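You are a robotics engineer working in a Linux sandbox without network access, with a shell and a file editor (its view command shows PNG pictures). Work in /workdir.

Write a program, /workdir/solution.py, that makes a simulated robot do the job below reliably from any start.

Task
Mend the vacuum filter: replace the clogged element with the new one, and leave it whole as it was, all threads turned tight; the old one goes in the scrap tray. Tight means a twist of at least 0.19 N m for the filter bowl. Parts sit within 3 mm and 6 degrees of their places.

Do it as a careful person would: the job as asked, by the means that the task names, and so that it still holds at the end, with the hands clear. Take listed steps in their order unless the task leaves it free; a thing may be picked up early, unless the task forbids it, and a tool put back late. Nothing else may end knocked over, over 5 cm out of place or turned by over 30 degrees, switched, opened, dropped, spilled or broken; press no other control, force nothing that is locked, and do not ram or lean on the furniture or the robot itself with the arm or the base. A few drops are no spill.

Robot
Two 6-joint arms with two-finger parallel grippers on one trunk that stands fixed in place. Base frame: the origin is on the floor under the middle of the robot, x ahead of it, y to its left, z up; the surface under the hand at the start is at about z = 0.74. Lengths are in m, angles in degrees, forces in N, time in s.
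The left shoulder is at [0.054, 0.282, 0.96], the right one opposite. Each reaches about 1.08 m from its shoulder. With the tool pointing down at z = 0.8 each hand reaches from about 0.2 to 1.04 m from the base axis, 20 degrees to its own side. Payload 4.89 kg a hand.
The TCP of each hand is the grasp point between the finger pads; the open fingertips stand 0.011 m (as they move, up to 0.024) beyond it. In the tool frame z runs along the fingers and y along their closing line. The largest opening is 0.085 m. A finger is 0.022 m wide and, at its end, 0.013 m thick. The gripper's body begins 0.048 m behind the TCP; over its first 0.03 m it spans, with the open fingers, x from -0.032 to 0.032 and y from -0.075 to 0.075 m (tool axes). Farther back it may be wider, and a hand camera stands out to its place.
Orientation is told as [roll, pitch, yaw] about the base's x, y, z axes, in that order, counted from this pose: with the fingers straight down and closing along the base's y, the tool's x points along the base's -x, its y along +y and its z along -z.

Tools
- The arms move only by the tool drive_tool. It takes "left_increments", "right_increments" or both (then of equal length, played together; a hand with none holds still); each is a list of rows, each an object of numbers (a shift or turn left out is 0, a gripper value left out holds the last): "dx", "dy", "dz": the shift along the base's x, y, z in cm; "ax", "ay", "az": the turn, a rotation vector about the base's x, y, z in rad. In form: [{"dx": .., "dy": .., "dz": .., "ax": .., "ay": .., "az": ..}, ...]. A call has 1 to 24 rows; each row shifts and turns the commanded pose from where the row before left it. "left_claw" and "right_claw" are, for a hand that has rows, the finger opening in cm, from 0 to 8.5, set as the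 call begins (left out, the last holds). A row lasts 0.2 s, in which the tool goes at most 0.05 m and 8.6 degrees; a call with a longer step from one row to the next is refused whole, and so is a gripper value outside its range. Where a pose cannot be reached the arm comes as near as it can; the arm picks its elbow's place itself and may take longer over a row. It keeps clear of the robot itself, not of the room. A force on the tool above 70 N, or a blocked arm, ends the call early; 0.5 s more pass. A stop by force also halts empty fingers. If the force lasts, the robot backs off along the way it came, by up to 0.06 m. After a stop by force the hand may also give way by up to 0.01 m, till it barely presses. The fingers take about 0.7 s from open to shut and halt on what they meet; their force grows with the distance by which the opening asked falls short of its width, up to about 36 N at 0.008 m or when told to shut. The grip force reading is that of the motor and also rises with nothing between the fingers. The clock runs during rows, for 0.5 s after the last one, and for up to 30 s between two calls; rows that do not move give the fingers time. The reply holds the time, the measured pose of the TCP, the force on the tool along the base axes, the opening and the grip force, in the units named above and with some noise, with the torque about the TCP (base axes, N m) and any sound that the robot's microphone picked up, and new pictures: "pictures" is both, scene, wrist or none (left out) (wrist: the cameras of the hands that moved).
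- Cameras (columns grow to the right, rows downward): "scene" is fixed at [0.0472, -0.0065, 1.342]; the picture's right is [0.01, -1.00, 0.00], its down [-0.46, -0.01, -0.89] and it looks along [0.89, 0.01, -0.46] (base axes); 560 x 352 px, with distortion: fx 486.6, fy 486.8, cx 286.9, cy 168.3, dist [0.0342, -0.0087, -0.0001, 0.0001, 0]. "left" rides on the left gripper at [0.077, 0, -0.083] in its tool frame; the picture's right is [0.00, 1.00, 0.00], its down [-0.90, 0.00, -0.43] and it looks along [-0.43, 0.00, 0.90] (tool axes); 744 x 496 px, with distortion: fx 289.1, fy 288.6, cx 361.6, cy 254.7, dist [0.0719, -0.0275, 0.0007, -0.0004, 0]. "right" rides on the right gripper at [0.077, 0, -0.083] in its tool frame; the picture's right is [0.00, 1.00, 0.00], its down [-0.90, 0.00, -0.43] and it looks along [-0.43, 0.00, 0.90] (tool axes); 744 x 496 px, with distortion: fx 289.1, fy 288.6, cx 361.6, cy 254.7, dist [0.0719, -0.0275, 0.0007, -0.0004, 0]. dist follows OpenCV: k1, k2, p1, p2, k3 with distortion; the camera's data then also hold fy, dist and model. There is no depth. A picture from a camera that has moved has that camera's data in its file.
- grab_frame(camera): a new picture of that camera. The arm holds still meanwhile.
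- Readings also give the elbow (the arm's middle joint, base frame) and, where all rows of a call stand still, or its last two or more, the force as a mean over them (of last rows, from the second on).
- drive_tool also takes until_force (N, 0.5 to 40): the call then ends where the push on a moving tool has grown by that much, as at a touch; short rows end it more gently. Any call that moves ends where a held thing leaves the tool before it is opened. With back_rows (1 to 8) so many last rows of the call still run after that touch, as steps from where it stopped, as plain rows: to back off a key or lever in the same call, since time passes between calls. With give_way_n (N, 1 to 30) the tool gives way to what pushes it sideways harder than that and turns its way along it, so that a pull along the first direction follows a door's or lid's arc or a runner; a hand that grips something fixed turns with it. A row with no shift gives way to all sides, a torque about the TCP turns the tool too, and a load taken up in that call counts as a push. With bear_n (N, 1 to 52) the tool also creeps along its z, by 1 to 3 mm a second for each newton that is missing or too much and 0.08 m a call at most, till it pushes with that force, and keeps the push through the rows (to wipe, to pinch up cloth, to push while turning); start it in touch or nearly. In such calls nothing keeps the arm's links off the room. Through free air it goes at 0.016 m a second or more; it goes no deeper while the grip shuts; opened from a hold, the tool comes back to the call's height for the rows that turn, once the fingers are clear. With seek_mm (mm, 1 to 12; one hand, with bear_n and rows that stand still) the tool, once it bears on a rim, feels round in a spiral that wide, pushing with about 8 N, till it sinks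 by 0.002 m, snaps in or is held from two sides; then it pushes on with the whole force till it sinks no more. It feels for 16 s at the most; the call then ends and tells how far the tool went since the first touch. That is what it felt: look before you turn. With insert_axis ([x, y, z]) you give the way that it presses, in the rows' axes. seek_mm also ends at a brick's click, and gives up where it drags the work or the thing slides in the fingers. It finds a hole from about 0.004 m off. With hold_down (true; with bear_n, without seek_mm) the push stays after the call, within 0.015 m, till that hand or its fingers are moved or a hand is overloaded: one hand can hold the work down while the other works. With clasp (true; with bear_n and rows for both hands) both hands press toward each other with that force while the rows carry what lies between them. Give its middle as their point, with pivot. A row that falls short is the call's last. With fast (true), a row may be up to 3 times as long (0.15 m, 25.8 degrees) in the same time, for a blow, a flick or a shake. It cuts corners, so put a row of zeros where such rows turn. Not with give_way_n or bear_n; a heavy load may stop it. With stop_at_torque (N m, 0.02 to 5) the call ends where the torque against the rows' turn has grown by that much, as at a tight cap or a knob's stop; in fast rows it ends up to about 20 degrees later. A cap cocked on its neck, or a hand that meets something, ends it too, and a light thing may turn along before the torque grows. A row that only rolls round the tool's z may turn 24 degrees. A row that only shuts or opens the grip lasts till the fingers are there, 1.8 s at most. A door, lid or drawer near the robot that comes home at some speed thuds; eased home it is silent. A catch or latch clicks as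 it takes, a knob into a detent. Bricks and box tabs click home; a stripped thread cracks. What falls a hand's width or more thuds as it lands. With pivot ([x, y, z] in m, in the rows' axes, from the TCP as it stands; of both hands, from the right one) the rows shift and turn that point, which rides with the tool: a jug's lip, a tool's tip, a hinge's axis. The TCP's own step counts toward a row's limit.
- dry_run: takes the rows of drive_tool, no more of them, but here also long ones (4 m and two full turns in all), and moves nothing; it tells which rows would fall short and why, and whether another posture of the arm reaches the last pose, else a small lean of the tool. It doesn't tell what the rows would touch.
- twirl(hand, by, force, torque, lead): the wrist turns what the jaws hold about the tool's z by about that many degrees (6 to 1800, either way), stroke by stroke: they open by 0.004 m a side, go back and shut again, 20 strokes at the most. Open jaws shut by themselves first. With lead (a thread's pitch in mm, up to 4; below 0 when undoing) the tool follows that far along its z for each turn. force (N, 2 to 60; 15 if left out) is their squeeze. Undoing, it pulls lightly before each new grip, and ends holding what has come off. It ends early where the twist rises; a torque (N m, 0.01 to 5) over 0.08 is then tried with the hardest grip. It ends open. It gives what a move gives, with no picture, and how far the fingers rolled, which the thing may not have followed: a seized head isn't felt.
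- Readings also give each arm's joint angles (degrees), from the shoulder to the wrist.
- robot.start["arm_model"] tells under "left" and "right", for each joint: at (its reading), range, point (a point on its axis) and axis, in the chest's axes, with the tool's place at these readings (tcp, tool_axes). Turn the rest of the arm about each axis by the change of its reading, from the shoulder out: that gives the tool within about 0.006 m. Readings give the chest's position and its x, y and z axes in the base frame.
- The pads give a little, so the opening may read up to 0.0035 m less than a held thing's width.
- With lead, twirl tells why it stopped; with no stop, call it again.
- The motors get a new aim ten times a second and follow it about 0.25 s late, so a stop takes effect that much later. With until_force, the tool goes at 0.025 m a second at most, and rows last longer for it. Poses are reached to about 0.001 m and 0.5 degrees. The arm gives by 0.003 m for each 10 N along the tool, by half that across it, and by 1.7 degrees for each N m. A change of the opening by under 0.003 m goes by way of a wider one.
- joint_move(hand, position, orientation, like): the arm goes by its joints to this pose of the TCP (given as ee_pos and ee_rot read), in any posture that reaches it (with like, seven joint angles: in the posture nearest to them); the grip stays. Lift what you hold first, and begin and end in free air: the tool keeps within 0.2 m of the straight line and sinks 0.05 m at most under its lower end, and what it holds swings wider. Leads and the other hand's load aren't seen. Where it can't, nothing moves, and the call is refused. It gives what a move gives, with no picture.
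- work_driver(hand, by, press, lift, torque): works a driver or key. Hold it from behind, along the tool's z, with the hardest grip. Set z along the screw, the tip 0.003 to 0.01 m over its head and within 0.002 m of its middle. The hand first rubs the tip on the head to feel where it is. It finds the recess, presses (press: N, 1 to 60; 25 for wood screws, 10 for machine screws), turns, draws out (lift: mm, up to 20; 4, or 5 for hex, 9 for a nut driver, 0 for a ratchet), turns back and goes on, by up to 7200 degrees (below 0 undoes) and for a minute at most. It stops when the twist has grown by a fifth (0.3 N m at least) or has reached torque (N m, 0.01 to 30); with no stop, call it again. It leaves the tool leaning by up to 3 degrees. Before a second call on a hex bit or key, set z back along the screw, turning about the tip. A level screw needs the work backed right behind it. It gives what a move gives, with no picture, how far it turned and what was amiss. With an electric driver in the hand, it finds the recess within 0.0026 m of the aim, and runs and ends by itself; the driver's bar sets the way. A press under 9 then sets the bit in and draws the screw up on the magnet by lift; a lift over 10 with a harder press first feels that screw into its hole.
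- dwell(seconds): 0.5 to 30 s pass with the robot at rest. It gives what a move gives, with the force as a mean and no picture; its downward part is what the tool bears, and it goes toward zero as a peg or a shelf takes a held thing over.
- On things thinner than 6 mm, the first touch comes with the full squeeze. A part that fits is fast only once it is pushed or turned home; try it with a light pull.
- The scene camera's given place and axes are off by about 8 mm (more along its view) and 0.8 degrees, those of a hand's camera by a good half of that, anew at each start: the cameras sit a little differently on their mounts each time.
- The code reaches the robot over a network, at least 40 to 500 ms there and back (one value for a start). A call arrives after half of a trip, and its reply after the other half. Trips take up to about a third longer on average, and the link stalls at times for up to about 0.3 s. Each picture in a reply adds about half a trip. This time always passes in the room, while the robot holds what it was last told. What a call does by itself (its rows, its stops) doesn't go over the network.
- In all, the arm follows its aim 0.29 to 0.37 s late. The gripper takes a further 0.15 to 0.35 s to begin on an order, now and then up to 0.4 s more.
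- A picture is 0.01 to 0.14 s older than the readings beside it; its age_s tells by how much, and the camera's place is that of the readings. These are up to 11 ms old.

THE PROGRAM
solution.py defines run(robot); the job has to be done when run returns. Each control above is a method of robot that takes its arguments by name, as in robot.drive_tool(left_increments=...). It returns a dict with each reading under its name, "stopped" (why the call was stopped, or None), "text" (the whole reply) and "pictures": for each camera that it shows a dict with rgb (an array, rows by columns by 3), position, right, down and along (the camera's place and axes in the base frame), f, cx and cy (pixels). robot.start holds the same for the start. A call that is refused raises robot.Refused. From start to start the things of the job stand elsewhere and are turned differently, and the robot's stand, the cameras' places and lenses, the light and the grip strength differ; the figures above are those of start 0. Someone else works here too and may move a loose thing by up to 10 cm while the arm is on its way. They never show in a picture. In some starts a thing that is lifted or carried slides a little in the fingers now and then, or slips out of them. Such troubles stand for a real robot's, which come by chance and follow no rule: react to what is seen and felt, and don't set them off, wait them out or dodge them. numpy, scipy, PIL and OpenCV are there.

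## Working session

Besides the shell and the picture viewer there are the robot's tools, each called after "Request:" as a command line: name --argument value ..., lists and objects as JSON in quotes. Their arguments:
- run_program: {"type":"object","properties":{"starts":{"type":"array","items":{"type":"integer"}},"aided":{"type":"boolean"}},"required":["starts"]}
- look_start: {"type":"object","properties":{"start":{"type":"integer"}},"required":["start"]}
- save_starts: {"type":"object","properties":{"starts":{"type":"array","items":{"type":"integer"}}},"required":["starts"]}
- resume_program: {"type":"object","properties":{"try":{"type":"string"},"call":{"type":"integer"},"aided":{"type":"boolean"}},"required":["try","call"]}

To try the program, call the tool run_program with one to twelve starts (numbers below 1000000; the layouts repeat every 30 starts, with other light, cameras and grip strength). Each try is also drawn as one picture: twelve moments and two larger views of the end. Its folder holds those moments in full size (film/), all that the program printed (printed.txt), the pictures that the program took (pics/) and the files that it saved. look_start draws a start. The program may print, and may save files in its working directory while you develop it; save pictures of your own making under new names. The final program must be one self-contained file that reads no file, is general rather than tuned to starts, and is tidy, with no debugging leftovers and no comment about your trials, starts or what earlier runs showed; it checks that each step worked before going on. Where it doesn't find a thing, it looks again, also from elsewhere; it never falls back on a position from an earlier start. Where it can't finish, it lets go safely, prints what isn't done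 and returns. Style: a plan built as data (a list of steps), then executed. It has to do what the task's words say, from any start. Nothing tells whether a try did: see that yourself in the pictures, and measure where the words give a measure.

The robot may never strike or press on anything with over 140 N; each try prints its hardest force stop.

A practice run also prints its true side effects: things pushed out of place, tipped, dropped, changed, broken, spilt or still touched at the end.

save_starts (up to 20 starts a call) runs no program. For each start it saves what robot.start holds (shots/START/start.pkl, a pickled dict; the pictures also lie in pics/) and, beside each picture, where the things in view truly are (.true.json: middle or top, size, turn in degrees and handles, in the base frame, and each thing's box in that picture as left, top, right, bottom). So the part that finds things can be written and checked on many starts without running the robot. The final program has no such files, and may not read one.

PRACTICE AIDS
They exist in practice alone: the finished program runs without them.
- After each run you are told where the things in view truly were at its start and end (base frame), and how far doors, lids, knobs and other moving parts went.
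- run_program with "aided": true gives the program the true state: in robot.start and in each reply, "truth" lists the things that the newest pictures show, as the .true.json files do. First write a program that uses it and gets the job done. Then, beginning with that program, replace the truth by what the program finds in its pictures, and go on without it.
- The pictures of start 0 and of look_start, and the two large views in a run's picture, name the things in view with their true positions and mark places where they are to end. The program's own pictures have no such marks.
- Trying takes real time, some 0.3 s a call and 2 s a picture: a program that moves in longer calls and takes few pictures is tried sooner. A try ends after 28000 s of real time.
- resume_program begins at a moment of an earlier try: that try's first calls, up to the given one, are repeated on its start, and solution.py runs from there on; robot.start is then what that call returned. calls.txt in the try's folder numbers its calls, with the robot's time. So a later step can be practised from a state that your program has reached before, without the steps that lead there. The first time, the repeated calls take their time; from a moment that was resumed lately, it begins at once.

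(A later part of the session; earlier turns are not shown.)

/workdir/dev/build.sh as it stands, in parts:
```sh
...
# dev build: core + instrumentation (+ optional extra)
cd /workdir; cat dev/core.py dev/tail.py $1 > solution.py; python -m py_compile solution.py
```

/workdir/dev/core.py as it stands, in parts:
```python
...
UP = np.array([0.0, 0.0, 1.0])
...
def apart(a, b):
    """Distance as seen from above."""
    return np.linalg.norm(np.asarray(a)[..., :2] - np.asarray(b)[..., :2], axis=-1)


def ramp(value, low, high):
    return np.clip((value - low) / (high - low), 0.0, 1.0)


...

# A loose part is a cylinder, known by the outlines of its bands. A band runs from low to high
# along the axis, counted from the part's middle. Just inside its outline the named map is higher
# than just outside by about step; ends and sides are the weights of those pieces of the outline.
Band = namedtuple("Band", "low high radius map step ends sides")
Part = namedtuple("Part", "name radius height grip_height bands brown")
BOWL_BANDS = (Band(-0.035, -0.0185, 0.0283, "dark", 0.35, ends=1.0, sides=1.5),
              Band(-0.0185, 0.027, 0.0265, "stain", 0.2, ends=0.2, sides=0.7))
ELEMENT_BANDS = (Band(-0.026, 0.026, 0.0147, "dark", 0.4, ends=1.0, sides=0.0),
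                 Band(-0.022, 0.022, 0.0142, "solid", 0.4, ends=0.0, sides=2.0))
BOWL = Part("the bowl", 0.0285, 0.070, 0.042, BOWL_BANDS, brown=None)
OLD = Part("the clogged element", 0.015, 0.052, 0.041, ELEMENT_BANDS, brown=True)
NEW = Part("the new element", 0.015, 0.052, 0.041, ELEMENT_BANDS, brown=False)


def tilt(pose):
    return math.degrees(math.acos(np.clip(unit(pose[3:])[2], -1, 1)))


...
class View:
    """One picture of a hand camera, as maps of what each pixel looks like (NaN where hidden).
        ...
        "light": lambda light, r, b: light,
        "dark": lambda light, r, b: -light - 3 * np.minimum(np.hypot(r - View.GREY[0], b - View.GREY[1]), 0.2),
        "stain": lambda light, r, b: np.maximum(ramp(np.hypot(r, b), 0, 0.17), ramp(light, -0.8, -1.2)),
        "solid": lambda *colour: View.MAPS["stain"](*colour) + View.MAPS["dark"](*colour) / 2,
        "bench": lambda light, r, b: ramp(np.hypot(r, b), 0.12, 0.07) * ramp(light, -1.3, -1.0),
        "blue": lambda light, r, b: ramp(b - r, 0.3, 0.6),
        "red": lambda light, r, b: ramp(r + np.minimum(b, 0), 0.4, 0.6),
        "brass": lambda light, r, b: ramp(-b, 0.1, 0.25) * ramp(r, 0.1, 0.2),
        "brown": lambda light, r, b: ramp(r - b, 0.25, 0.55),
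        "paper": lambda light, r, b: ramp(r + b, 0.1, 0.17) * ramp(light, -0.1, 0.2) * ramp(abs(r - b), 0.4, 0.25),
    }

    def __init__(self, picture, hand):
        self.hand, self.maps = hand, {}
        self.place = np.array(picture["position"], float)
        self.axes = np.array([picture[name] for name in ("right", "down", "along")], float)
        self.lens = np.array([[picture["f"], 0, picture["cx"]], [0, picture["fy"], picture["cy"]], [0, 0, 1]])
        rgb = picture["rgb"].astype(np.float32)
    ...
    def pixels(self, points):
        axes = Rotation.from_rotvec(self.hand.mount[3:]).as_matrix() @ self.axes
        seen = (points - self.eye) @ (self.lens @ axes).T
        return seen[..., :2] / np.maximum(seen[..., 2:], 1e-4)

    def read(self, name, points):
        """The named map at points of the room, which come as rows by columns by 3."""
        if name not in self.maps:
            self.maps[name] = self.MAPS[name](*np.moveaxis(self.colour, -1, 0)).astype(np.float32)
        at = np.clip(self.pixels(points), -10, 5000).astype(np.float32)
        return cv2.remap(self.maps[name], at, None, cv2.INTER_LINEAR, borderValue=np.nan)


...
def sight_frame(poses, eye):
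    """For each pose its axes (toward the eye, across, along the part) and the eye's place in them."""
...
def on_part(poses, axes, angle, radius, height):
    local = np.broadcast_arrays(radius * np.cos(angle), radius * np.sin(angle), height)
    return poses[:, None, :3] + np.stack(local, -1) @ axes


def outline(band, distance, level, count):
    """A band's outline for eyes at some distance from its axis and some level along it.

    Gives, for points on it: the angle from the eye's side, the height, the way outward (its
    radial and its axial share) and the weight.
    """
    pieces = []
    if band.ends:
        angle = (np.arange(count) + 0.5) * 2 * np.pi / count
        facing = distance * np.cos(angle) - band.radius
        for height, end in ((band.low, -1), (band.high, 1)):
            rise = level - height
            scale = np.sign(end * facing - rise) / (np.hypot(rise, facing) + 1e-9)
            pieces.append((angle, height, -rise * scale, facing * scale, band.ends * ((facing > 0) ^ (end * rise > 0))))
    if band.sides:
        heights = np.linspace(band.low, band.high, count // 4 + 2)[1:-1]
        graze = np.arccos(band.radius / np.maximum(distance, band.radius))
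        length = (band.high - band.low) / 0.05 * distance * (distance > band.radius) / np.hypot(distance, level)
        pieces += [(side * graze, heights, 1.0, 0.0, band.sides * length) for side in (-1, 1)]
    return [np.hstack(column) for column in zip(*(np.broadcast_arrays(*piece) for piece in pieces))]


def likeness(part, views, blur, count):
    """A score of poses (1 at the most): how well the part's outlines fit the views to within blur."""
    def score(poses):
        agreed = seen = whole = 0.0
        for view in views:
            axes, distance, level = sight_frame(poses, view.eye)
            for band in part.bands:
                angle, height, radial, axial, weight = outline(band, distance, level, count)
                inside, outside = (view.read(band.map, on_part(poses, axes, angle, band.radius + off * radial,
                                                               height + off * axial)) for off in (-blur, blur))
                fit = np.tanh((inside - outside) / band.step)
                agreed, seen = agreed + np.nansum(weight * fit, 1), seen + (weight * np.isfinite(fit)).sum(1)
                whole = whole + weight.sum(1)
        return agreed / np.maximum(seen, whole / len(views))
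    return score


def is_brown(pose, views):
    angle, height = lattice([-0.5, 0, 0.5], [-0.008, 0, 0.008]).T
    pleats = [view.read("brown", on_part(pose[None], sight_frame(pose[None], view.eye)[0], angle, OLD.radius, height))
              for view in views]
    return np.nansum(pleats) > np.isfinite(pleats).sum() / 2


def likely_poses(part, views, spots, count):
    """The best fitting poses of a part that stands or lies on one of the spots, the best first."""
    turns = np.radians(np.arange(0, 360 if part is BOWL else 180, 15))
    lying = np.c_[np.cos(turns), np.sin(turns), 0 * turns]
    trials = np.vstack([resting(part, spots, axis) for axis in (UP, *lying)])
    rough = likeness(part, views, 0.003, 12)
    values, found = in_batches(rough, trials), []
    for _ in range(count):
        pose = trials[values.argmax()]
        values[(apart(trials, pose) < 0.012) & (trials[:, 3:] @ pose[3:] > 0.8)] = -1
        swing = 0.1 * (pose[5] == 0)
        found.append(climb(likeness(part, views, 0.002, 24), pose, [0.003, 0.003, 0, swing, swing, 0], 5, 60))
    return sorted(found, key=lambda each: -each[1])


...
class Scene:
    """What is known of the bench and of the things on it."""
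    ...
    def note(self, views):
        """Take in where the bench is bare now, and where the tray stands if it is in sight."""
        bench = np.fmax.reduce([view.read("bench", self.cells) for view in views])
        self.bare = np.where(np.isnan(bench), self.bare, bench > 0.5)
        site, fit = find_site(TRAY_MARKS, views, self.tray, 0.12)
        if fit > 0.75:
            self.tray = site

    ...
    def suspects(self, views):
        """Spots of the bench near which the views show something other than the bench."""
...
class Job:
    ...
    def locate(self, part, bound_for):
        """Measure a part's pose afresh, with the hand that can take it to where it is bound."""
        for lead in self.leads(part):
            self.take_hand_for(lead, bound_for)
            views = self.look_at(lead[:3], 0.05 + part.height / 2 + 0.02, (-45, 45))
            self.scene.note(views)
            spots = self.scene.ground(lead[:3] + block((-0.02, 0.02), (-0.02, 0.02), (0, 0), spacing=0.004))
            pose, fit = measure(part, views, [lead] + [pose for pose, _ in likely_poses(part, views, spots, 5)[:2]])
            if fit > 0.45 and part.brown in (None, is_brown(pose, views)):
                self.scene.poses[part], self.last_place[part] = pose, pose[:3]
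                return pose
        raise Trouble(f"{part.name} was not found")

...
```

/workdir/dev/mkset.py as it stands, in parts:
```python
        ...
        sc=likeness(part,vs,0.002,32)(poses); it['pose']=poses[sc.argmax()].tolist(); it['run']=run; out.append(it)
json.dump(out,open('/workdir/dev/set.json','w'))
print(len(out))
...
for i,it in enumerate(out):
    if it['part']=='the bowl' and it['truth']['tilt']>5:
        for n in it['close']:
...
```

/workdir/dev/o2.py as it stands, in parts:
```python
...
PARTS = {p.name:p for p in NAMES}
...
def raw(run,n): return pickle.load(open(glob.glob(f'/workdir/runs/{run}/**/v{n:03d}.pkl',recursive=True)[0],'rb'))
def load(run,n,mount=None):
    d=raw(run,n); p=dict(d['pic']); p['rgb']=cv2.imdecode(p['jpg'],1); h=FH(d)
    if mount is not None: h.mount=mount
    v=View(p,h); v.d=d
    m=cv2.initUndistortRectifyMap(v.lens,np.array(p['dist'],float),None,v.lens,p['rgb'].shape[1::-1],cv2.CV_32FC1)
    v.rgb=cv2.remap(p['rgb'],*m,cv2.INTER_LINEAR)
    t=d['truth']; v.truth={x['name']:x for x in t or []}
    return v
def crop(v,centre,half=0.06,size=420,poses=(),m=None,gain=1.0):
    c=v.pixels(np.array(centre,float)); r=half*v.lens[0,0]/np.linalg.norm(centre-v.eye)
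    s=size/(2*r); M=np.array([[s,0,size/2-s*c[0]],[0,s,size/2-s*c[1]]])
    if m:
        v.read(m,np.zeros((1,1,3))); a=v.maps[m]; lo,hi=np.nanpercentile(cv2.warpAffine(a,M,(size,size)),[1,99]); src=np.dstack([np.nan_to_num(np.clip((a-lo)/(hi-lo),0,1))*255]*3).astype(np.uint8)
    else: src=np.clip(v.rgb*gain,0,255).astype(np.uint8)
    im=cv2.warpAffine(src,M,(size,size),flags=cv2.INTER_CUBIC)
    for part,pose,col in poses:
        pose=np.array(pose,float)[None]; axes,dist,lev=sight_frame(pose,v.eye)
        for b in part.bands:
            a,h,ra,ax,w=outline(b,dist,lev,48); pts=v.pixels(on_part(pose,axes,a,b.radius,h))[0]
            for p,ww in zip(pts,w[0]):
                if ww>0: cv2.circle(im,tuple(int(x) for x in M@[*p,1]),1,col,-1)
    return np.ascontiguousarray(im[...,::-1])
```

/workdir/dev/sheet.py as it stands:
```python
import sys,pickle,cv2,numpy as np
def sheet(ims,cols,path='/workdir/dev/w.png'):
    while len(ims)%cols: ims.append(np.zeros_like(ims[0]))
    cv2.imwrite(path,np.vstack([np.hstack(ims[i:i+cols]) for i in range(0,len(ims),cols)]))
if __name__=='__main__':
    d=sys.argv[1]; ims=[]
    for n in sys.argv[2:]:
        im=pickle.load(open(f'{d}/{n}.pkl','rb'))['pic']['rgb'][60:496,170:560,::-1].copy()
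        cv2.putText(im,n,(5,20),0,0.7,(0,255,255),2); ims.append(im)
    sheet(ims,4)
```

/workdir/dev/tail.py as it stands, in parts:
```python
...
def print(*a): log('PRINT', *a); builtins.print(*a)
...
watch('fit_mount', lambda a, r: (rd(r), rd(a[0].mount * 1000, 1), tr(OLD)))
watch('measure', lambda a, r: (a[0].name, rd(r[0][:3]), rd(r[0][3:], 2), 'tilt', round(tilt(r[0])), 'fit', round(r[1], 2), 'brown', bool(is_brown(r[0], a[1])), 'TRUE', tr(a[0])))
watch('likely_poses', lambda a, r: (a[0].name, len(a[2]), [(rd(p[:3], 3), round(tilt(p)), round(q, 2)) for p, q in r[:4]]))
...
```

View /workdir/dev/w.png

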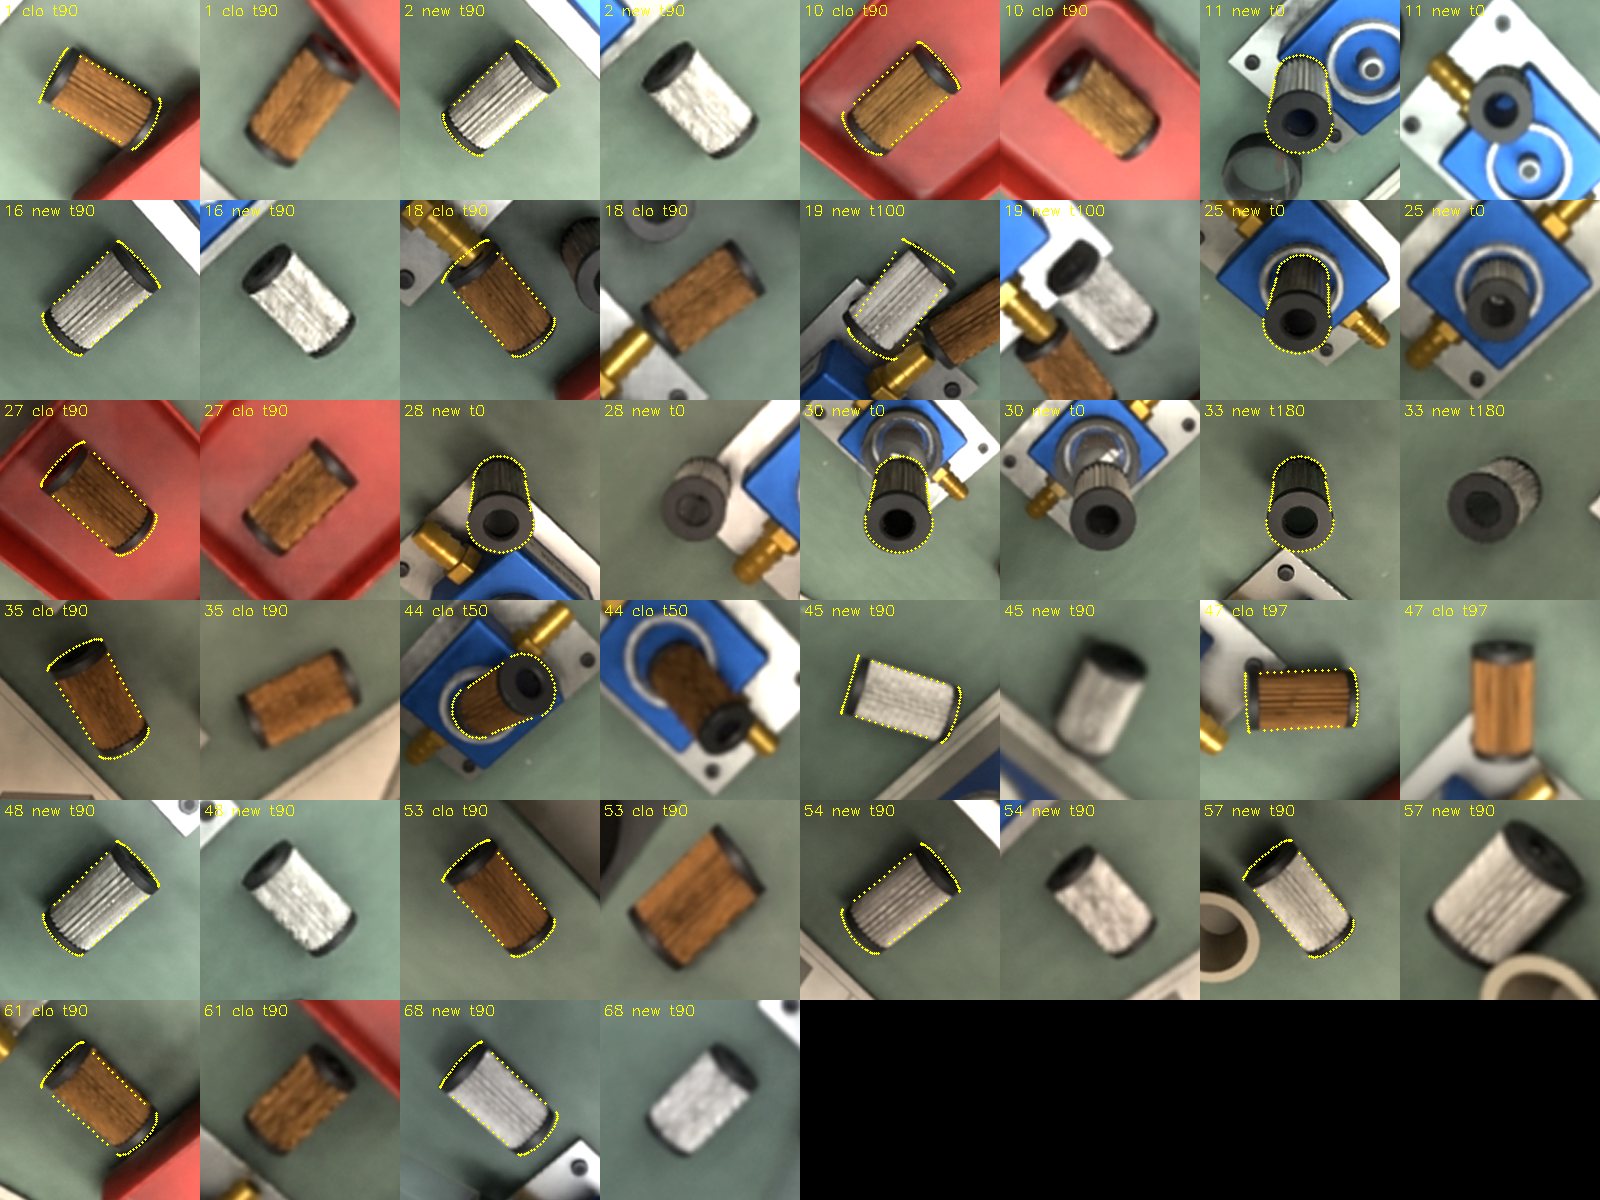

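```bash
cd /workdir; cat > /tmp/a.py <<'EOF'
from o2 import *
import json, collections
out=json.load(open('dev/set.json')); S=collections.defaultdict(list)
def col(v,pts):
    at=np.clip(v.pixels(pts),-10,5000).astype(np.float32); return cv2.remap(v.colour,at,None,cv2.INTER_LINEAR,borderValue=(np.nan,)*3).reshape(-1,3)
for it in out:
    pose=np.array(it['pose'])[None]; st='lie' if 45<it['truth']['tilt']<135 else 'up'
    for n in it['close']:
        v=load(it['run'],n); axes,dist,lev=sight_frame(pose,v.eye); ang=np.linspace(-0.9,0.9,7)
        def put(name,a,r,h): S[name+' '+st].append(np.nanmedian(col(v,on_part(pose,axes,a,r,h)),0))
        if it['part']=='the bowl':
            if it['truth']['tilt']==180: continue
            put('ring',ang,0.0283,-0.027+0*ang); 
            if st=='lie': put('glass',ang,0.0265,0.01+0*ang); a=np.array([-1,1])*1.4; put('glassedge',a,0.024,0.01+0*a); put('outside',a,0.030,0.01+0*a)
            else: a=np.pi+ang; put('glassedge',a,0.022,0.027+0*a); put('outside',a,0.03,0.03+0*a); put('ringfar',a,0.026,-0.024+0*a)
        else:
            put(it['part'][4:7],ang,0.0145,0*ang); a=np.linspace(0,6.28,8); put('cap',a,0.011,0.026*np.sign(lev[0])+0*a)
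for k in sorted(S):
    a=np.array(S[k]); print(f'{k:15}',len(a),*[np.round(np.nanpercentile(a[:,j],[3,20,50,80,97]),2) for j in range(3)])
for st in ('lie','up'):
    d=np.array(S['glassedge '+st])-np.array(S['outside '+st]); print(st,*[np.round(np.nanpercentile(d[:,j],[3,20,50,80,97]),2) for j in range(3)])
EOF
dev/py /tmp/a.py 2>&1 | grep -v Warn
```

```text
cap lie         34 [-1.64 -1.19 -1.   -0.73 -0.36] [0.03 0.05 0.08 0.19 0.93] [-0.05  0.01  0.04  0.06  0.1 ]
cap up          56 [-1.08 -0.9  -0.67 -0.48 -0.3 ] [0.14 0.14 0.15 0.15 0.16] [0.09 0.1  0.11 0.12 0.12]
clo lie         18 [-0.91 -0.7  -0.53 -0.43 -0.31] [0.49 0.5  0.5  0.51 0.52] [-0.44 -0.43 -0.42 -0.4  -0.39]
clo up          26 [-1.99 -1.92 -1.49 -1.13 -1.05] [0.41 0.48 0.77 1.34 1.53] [-0.49 -0.46 -0.42 -0.32 -0.19]
glass lie       24 [-0.16 -0.09  0.08  0.16  0.28] [0.04 0.05 0.06 0.06 0.08] [0.05 0.06 0.06 0.07 0.08]
glassedge lie   24 [-0.34 -0.23 -0.06  0.06  0.18] [0.04 0.04 0.05 0.07 0.09] [0.03 0.04 0.05 0.05 0.06]
glassedge up    22 [-0.18 -0.14  0.04  0.19  0.28] [0.03 0.03 0.03 0.04 0.06] [0.04 0.05 0.05 0.06 0.06]
new lie         16 [0.07 0.21 0.44 0.54 0.58] [0.16 0.17 0.17 0.18 0.18] [0.06 0.06 0.06 0.07 0.07]
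new up          30 [-1.1  -0.85 -0.48 -0.08  0.  ] [0.06 0.09 0.14 0.16 0.18] [-0.05 -0.02  0.03  0.05  0.07]
outside lie     24 [-0.45 -0.24 -0.02  0.1   0.29] [0.   0.01 0.02 0.03 0.1 ] [-0.03  0.    0.01  0.02  0.03]
outside up      22 [-0.24 -0.17  0.03  0.18  0.29] [-0.01 -0.    0.01  0.02  0.02] [-0.    0.    0.01  0.01  0.02]
ring lie        24 [-1.   -0.94 -0.85 -0.69 -0.49] [0.13 0.14 0.15 0.15 0.15] [0.09 0.1  0.1  0.11 0.12]
ring up         22 [-1.65 -1.45 -1.07 -0.92 -0.55] [-0.12  0.02  0.05  0.06  0.12] [-0.03 -0.    0.02  0.04  0.41]
ringfar up      22 [-0.53 -0.51 -0.36 -0.2  -0.05] [0.12 0.13 0.13 0.14 0.14] [0.1  0.1  0.11 0.11 0.11]
lie [-0.12 -0.09 -0.03  0.02  0.13] [-0.01  0.01  0.03  0.04  0.06] [0.02 0.03 0.03 0.04 0.07]
up [-0.04 -0.02  0.01  0.05  0.09] [0.01 0.02 0.03 0.04 0.05] [0.03 0.04 0.04 0.05 0.06]
```

```bash
cd /workdir; cat > dev/mkspots.py <<'EOF'
from o2 import *
import json
out=json.load(open('/workdir/dev/set.json')); cache={}
for it in out:
    run=it['run']; d=raw(run,it['wide'][0])
    if run not in cache:
        sc=Scene(); sc.filter,sc.tray,sc.leaflet=d['sites']; sc.note([load(run,n,d['mount'] if raw(run,n)['side']==d['side'] else None) for n in (1,2,3)]); cache={run:sc}
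    sc=cache[run]; vs=[load(run,n) for n in it['wide']]; sc.note(vs); it['spots']=sc.suspects(vs).astype(np.float32)
    tr={}
    for n in it['wide']+it['close']: tr.update(load(run,n).truth)
    it['all']=tr; it['sites']=(sc.filter,sc.tray,sc.leaflet)
pickle.dump(out,open('/workdir/dev/set.pkl','wb')); print([len(i['spots']) for i in out])
EOF
time dev/py dev/mkspots.py
cat > /tmp/a.py <<'EOF'
from o2 import *
import json
out=json.load(open('dev/set.json'))
# dome profile: best (radius, round, top) of the glass on lying + upright bowls
View.MAPS['glass']=lambda l,r,b:-np.sqrt((r-.15)**2+(b-.11)**2+(.15*l)**2)
res={}
for it in out:
    if it['part']!='the bowl' or it['truth']['tilt']>120 or it['pose'][2]>0.78: continue
    pose=np.array(it['pose'])[None]
    for n in it['close']:
        v=load(it['run'],n); axes,dist,lev=sight_frame(pose,v.eye)
        for R in (0.026,0.0265,0.027):
          for rho in (0.004,0.008,0.011,0.014):
            for top in (0.031,0.033,0.034,0.035):
                b=Band(-0.0185,top-rho,R-rho,'glass',0.03,1,1); a,h,ra,ax,w=outline(b,dist,lev,48); w=w*(h>-0.018)
                i,o=(v.read('glass',on_part(pose,axes,a,b.radius+(rho+off)*ra,h+(rho+off)*ax)) for off in (-0.0013,0.0013))
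                f=np.tanh((i-o)/0.03); res.setdefault((R,rho,top),[]).append((np.nansum(w*f)/(w*np.isfinite(f)).sum(), it['truth']['tilt']>45))
for k,m in sorted(((k,np.array(v)) for k,v in res.items()),key=lambda e:-e[1][:,0].mean())[:8]: print(k,m[m[:,1]==0,0].mean().round(2),m[m[:,1]==1,0].mean().round(2), m[:,0].min().round(2))
EOF
dev/py /tmp/a.py
```

```text
[3806, 4240, 3325, 4340, 2826, 2981, 3973, 4444, 4569, 4002, 3510, 3233, 3924, 3406, 3665, 3638, 3519, 3683, 3153, 3500, 4217, 3408, 4359, 4538, 4111, 3684, 4164, 3947, 3437, 3848, 3598, 4251, 2781, 3241, 4063, 3427, 5022, 3649, 3046, 3392, 4989, 3486, 5079, 4169, 3376, 5318, 5106, 4632, 3706, 3394, 3376, 3107, 3732, 3541, 3795, 4055, 3128, 5547, 2934, 3628, 4399, 3615, 3977, 4405, 3454, 4509, 4034, 3335, 3476]
(0.0265, 0.008, 0.034) 0.69 0.64 0.3
(0.0265, 0.011, 0.035) 0.7 0.63 0.23
(0.026, 0.008, 0.034) 0.7 0.62 0.25
(0.027, 0.011, 0.035) 0.68 0.64 0.3
(0.027, 0.011, 0.034) 0.69 0.62 0.19
(0.0265, 0.008, 0.033) 0.7 0.61 0.19
(0.026, 0.008, 0.035) 0.69 0.61 0.28
(0.027, 0.008, 0.033) 0.67 0.62 0.26
real	1m1.371s
user	1m2.843s
sys	0m2.389s
```

```bash
cd /workdir; cp dev/core.py dev/core_v1.py; python - <<'EOF'
s=open('dev/core.py').read()
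old=s[s.index("# A loose part is a cylinder"):s.index("def tilt(pose)")]
new='''# A loose part is a cylinder, known by the outlines of its bands. A band runs from low to high
# along the axis, counted from the part's middle, and is padded all round by its rounding. Just
# inside its outline the map edge is higher than just outside by about step, and the map fill
# is 1. Its weights are those of the outline's low end, high end and sides.
Band = namedtuple("Band", "low high radius rounding edge step fill weights")
Part = namedtuple("Part", "name radius height grip_height bands")
RING = Band(-0.035, -0.0185, 0.0283, 0.0, "dark", 0.35, "black", (1.0, 1.0, 1.5))
GLASS = Band(-0.0185, 0.0255, 0.0175, 0.009, "glass", 0.03, None, (0.0, 0.8, 0.8))
CAPS = Band(-0.026, 0.026, 0.0147, 0.0, "dark", 0.4, "black", (1.0, 1.0, 0.0))
PLEATS = Band(-0.022, 0.022, 0.0142, 0.0, "solid", 0.4, "white", (0.0, 0.0, 2.0))
BOWL = Part("the bowl", 0.0285, 0.070, 0.042, (RING, GLASS))
OLD = Part("the clogged element", 0.015, 0.052, 0.041, (CAPS, PLEATS._replace(edge="brown", fill="brown")))
NEW = Part("the new element", 0.015, 0.052, 0.041, (CAPS, PLEATS))


'''
s=s.replace(old,new)
s=s.replace('''        "brown": lambda light, r, b: ramp(r - b, 0.25, 0.55),
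''','''        "brown": lambda light, r, b: ramp(-b, 0.05, 0.3),
        "black": lambda light, r, b: np.maximum(ramp(np.hypot(r - 0.14, b - 0.1), 0.13, 0.07) * ramp(light, 0.1, -0.2),
                                                ramp(light - abs(r - b), -0.9, -1.3) * ramp(abs(r - b), 0.8, 0.4)),
        "white": lambda light, r, b: ramp(np.hypot(r - 0.15, b - 0.03), 0.14, 0.1) * ramp(light, -1.5, -1.1),
        "glass": lambda light, r, b: -np.sqrt((r - 0.15) ** 2 + (b - 0.11) ** 2 + (0.15 * light) ** 2),
''')
old=s[s.index("    pieces = []\n"):s.index("def likely_poses")]
new='''    pieces = []
    angle = (np.arange(count) + 0.5) * 2 * np.pi / count
    facing = distance * np.cos(angle) - band.radius
    for height, end, weight in zip((band.low, band.high), (-1, 1), band.weights):
        if weight:
            rise = level - height
            scale = np.sign(end * facing - rise) / (np.hypot(rise, facing) + 1e-9)
            pieces.append((angle, height, -rise * scale, facing * scale, weight * ((facing > 0) ^ (end * rise > 0))))
    if band.weights[2]:
        heights = np.linspace(band.low, band.high, count // 4 + 2)[1:-1]
        graze = np.arccos(band.radius / np.maximum(distance, band.radius))
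        length = (band.high - band.low) / 0.05 * distance * (distance > band.radius) / np.hypot(distance, level)
        pieces += [(side * graze, heights, 1.0, 0.0, band.weights[2] * length) for side in (-1, 1)]
    return [np.hstack(column) for column in zip(*(np.broadcast_arrays(*piece) for piece in pieces))]


def likeness(part, views, blur, count):
    """A score of poses (1 at the most): how well the part's outlines fit the views to within blur."""
    def score(poses):
        agreed = seen = whole = 0.0
        for view, band in product(views, part.bands):
            axes, distance, level = sight_frame(poses, view.eye)
            angle, height, radial, axial, weight = outline(band, distance, level, count)
            inside, outside = (on_part(poses, axes, angle, band.radius + off * radial, height + off * axial)
                               for off in (band.rounding - blur, band.rounding + blur))
            fit = np.tanh((view.read(band.edge, inside) - view.read(band.edge, outside)) / band.step)
            if band.fill:
                fit -= KFILL * (1 - view.read(band.fill, inside - (outside - inside) * (0.001 / blur) * (band.weights[0] == 0)))
            agreed, seen = agreed + np.nansum(weight * fit, 1), seen + (weight * np.isfinite(fit)).sum(1)
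            whole = whole + weight.sum(1)
        return agreed / np.maximum(seen, whole / len(views))
    return score


KFILL = 0.7


'''
s=s.replace(old,new)
s=s.replace("if fit > 0.45 and part.brown in (None, is_brown(pose, views)):","if fit > 0.45:")
s=s.replace("for axis in (UP, *lying)])","for axis in (UP, *lying, *[-UP] * (part is BOWL))])")
open('dev/core.py','w').write(s)
o=open('dev/o2.py').read()
o=o.replace("on_part(pose,axes,a,b.radius,h)","on_part(pose,axes,a,b.radius+b.rounding*ra,h+b.rounding*ax)")
open('dev/o2.py','w').write(o)
t=open('dev/tail.py').read()
t=t.replace("'brown', bool(is_brown(r[0], a[1])), ","")
open('dev/tail.py','w').write(t)
EOF
cat > dev/hw.py <<'EOF'
"""wide harness"""
from o2 import *
import multiprocessing as mp, time
cv2.setNumThreads(1)
S=pickle.load(open('/workdir/dev/set.pkl','rb'))
def one(i):
    it=S[i]; part=PARTS[it['part']]; vs=[load(it['run'],n) for n in it['wide']]; t0=time.time()
    found=likely_poses(part,vs,it['spots'].astype(float),12); true=np.array(it['pose'])
    good=[f for p,f in found if apart(p,true)<0.015]; bad=[(p,f) for p,f in found if apart(p,true)>=0.025]
    def what(p):
        d={k:apart(p,t['centre']) for k,t in it['all'].items()}; d['filter']=apart(p,it['sites'][0]); k=min(d,key=d.get); return k[:12] if d[k]<0.1 else 'none'
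    return i,part.name[4:7],it['truth']['tilt'],round(max(good,default=-1),2),[(what(p),round(tilt(p)),round(f,2)) for p,f in bad[:2]],round(time.time()-t0)
if __name__=='__main__':
    ids=[int(a) for a in sys.argv[1:]] or range(len(S))
    with mp.Pool(2) as P:
        for r in P.imap(one,ids): print(*r,'  <<<<' if r[3]<0.1+max([b[2] for b in r[4]],default=0) else '',flush=True)
EOF
time OMP_NUM_THREADS=1 OPENBLAS_NUM_THREADS=1 dev/py dev/hw.py
```

```text
multiprocessing.pool.RemoteTraceback: 
"""
Traceback (most recent call last):
  File "/workdir/dev/hw.py", line 12, in one
    return i,part.name[4:7],it['truth']['tilt'],round(max(good,default=-1),2),[(what(p),round(tilt(p)),round(f,2)) for p,f in bad[:2]],round(time.time()-t0)
                                                                                ~~~~^^^
  File "/workdir/dev/hw.py", line 11, in what
    d={k:apart(p,t['centre']) for k,t in it['all'].items()}; d['filter']=apart(p,it['sites'][0]); k=min(d,key=d.get); return k[:12] if d[k]<0.1 else 'none'
                 ~^^^^^^^^^^
KeyError: 'centre'
"""

The above exception was the direct cause of the following exception:

Traceback (most recent call last):
  File "/workdir/dev/hw.py", line 16, in <module>
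    for r in P.imap(one,ids): print(*r,'  <<<<' if r[3]<0.1+max([b[2] for b in r[4]],default=0) else '',flush=True)
             ~~~~~~^^^^^^^^^
KeyError: 'centre'

real	0m6.238s
user	0m10.918s
sys	0m0.281s
```

```bash
cd /workdir; sed -i "s/for k,t in it\['all'\].items()}/for k,t in it['all'].items() if 'centre' in t}/; s/round(f,2)) for p,f in bad/round(float(f),2)) for p,f in bad/" dev/hw.py; sed -i 's/^PYTHONPATH/OMP_NUM_THREADS=1 OPENBLAS_NUM_THREADS=1 PYTHONPATH/' dev/py; time dev/py dev/hw.py
```

```text
0 bow 0 0.55 [('scrap tray', 90, 0.26), ('clogged elem', 90, 0.25)] 6 
1 clo 90 0.59 [('new element', 0, 0.25), ('filter bowl', 90, 0.06)] 3 
2 new 90 0.69 [('filter bowl', 0, 0.31), ('filter bowl', 0, 0.3)] 3 
3 bow 0 0.53 [('clogged elem', 90, 0.37), ('scrap tray', 90, 0.36)] 7 
4 clo 0 0.26 [('none', 0, 0.12), ('none', 90, 0.1)] 2 
5 new 0 0.58 [('filter bowl', 90, 0.23), ('filter bowl', 90, 0.23)] 2 
6 bow 92 0.77 [('filter bowl', 90, 0.55), ('filter bowl', 90, 0.55)] 5 
7 clo 0 0.19 [('none', 90, 0.14), ('none', 90, 0.14)] 2   <<<<
8 new 0 0.73 [('filter bowl', 90, 0.37), ('filter bowl', 90, 0.35)] 3 
9 bow 0 0.45 [('scrap tray', 90, 0.27), ('scrap tray', 90, 0.27)] 5 
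10 clo 90 0.53 [('filter bowl', 90, 0.36), ('filter bowl', 90, 0.33)] 2 
11 new 0 0.52 [('filter bowl', 90, 0.27), ('filter bowl', 90, 0.27)] 2 
12 bow 0 0.5 [('scrap tray', 90, 0.29), ('scrap tray', 90, 0.26)] 5 
13 clo 0 0.45 [('new element', 90, 0.29), ('new element', 0, 0.22)] 2 
14 bow 92 0.71 [('filter bowl', 90, 0.51), ('filter bowl', 90, 0.45)] 4 
15 clo 0 0.6 [('new element', 0, 0.29), ('filter bowl', 90, 0.05)] 2 
16 new 90 0.72 [('clogged elem', 0, 0.57), ('filter bowl', 90, 0.37)] 2 
17 bow 92 0.77 [('filter bowl', 90, 0.58), ('filter bowl', 90, 0.5)] 5 
18 clo 90 0.82 [('new element', 0, 0.23), ('filter bowl', 90, 0.2)] 2 
19 new 100 0.52 [('filter bowl', 90, 0.33), ('filter bowl', 90, 0.29)] 3 
20 bow 92 0.69 [('new element', 90, 0.46), ('new element', 90, 0.42)] 5 
21 clo 0 0.5 [('filter bowl', 90, 0.24), ('filter bowl', 90, 0.24)] 3 
22 new 0 0.66 [('clogged elem', 0, 0.68), ('clogged elem', 90, 0.52)] 3   <<<<
23 bow 180 0.71 [('filter bowl', 90, 0.21), ('none', 90, 0.16)] 7 
24 clo 0 0.15 [('none', 90, 0.19), ('filter bowl', 90, 0.18)] 3   <<<<
25 new 0 0.42 [('filter bowl', 90, 0.33), ('filter bowl', 90, 0.33)] 2   <<<<
26 bow 92 0.81 [('filter bowl', 90, 0.54), ('filter bowl', 90, 0.51)] 6 
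27 clo 90 0.69 [('new element', 90, 0.3), ('new element', 0, 0.28)] 2 
28 new 0 0.57 [('filter bowl', 90, 0.46), ('filter bowl', 90, 0.42)] 2 
29 bow 0 0.33 [('none', 90, 0.16), ('scrap tray', 90, 0.14)] 4 
30 new 0 0.34 [('new element', 90, 0.13), ('new element', 90, 0.11)] 2 
31 bow 0 0.57 [('wet pulp pot', 90, 0.19), ('scrap tray', 90, 0.19)] 5 
32 clo 0 0.31 [('none', 90, 0.19), ('none', 90, 0.19)] 1 
33 new 180 0.72 [('filter bowl', 90, 0.27), ('filter bowl', 90, 0.24)] 2 
34 bow 92 0.52 [('filter bowl', 90, 0.31), ('scrap tray', 90, 0.31)] 5 
35 clo 90 0.7 [('filter bowl', 90, 0.15), ('filter bowl', 90, 0.14)] 2 
36 new 0 0.6 [('clogged elem', 90, 0.37), ('filter bowl', 90, 0.3)] 3 
37 bow 92 0.8 [('wet pulp pot', 90, 0.65), ('wet pulp pot', 90, 0.56)] 5 
38 clo 0 0.15 [('none', 90, 0.15), ('none', 90, 0.15)] 2   <<<<
39 new 0 0.64 [('filter bowl', 90, 0.56), ('filter bowl', 90, 0.56)] 2   <<<<
40 bow 92 0.77 [('filter bowl', 90, 0.55), ('filter bowl', 90, 0.34)] 8 
41 clo 0 0.56 [('filter bowl', 0, 0.19), ('filter bowl', 90, 0.18)] 2 
42 new 0 0.73 [('filter bowl', 90, 0.42), ('none', 90, 0.34)] 2 
43 bow 92 0.68 [('filter bowl', 90, 0.46), ('scrap tray', 90, 0.3)] 5 
44 clo 50 0.46 [('filter bowl', 90, 0.43), ('filter bowl', 90, 0.42)] 3   <<<<
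45 new 90 0.47 [('filter bowl', 90, 0.55), ('filter bowl', 90, 0.45)] 3   <<<<
46 bow 92 0.69 [('filter bowl', 90, 0.52), ('white sensor', 90, 0.37)] 8 
47 clo 97 0.48 [('new element', 0, 0.14), ('none', 90, 0.07)] 3 
48 new 90 0.68 [('filter bowl', 90, 0.43), ('filter bowl', 90, 0.38)] 3 
49 bow 0 0.82 [('wet pulp pot', 90, 0.33), ('scrap tray', 90, 0.31)] 5 
50 clo 0 0.18 [('none', 90, 0.24), ('none', 90, 0.23)] 2   <<<<
51 new 0 0.79 [('filter bowl', 90, 0.26), ('clogged elem', 90, 0.18)] 2 
52 bow 0 0.52 [('scrap tray', 90, 0.26), ('scrap tray', 90, 0.25)] 5 
53 clo 90 0.79 [('new element', 0, 0.37), ('filter bowl', 90, 0.09)] 2 
54 new 90 0.58 [('clogged elem', 90, 0.29), ('filter bowl', 90, 0.25)] 2 
55 bow 92 0.75 [('filter bowl', 90, 0.49), ('filter bowl', 90, 0.39)] 6 
56 clo 0 -1 [('none', 90, 0.21), ('none', 90, 0.19)] 2   <<<<
57 new 90 0.58 [('filter bowl', 90, 0.54), ('filter bowl', 90, 0.54)] 3   <<<<
58 bow 0 0.49 [('scrap tray', 90, 0.31), ('scrap tray', 90, 0.27)] 5 
59 new 0 0.68 [('filter', 90, 0.26), ('none', 90, 0.17)] 2 
60 bow 0 0.51 [('scrap tray', 90, 0.14), ('scrap tray', 90, 0.13)] 6 
61 clo 90 0.81 [('filter bowl', 90, 0.36), ('filter bowl', 0, 0.33)] 3 
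62 new 0 0.61 [('clogged elem', 90, 0.24), ('filter bowl', 90, 0.2)] 3 
63 bow 0 0.66 [('scrap tray', 90, 0.32), ('scrap tray', 90, 0.27)] 7 
64 clo 0 0.24 [('new element', 90, 0.26), ('new element', 90, 0.25)] 3   <<<<
65 new 0 -1 [('new element', 0, 0.73), ('clogged elem', 90, 0.29)] 3   <<<<
66 bow 97 0.75 [('filter bowl', 90, 0.35), ('scrap tray', 90, 0.33)] 7 
67 clo 0 -1 [('scrap tray', 0, 0.2), ('filter', 90, 0.13)] 2   <<<<
68 new 90 0.57 [('filter bowl', 0, 0.51), ('filter bowl', 0, 0.5)] 3   <<<<
real	2m6.655s
user	4m7.844s
sys	0m0.786s
```

```bash
cd /workdir; cat > /tmp/a.py <<'EOF'
from o2 import *
S=pickle.load(open('/workdir/dev/set.pkl','rb')); ims=[]
for i,k,n in ((7,'wide',0),(7,'close',0),(24,'wide',1),(56,'wide',0),(67,'wide',0),(65,'wide',0),(13,'wide',0),(45,'wide',0)):
    it=S[i]; v=load(it['run'],it[k][n]); c=it['pose'][:3]; part=PARTS[it['part']]
    ims.append(crop(v,c,0.04,200,[(part,it['pose'],(255,255,0))],gain=2))
    for m in ('dark','black','brown','white','solid','glass'): ims.append(crop(v,c,0.04,200,m=m))
sheet(ims,7)
EOF
dev/py /tmp/a.py 2>&1 | tail -3
```

```text
  v.read(m,np.zeros((1,1,3))); a=v.maps[m]; lo,hi=np.nanpercentile(cv2.warpAffine(a,M,(size,size)),[1,99]); src=np.dstack([np.nan_to_num(np.clip((a-lo)/(hi-lo),0,1))*255]*3).astype(np.uint8)
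/workdir/dev/o2.py:27: RuntimeWarning: invalid value encountered in divide
  v.read(m,np.zeros((1,1,3))); a=v.maps[m]; lo,hi=np.nanpercentile(cv2.warpAffine(a,M,(size,size)),[1,99]); src=np.dstack([np.nan_to_num(np.clip((a-lo)/(hi-lo),0,1))*255]*3).astype(np.uint8)
```

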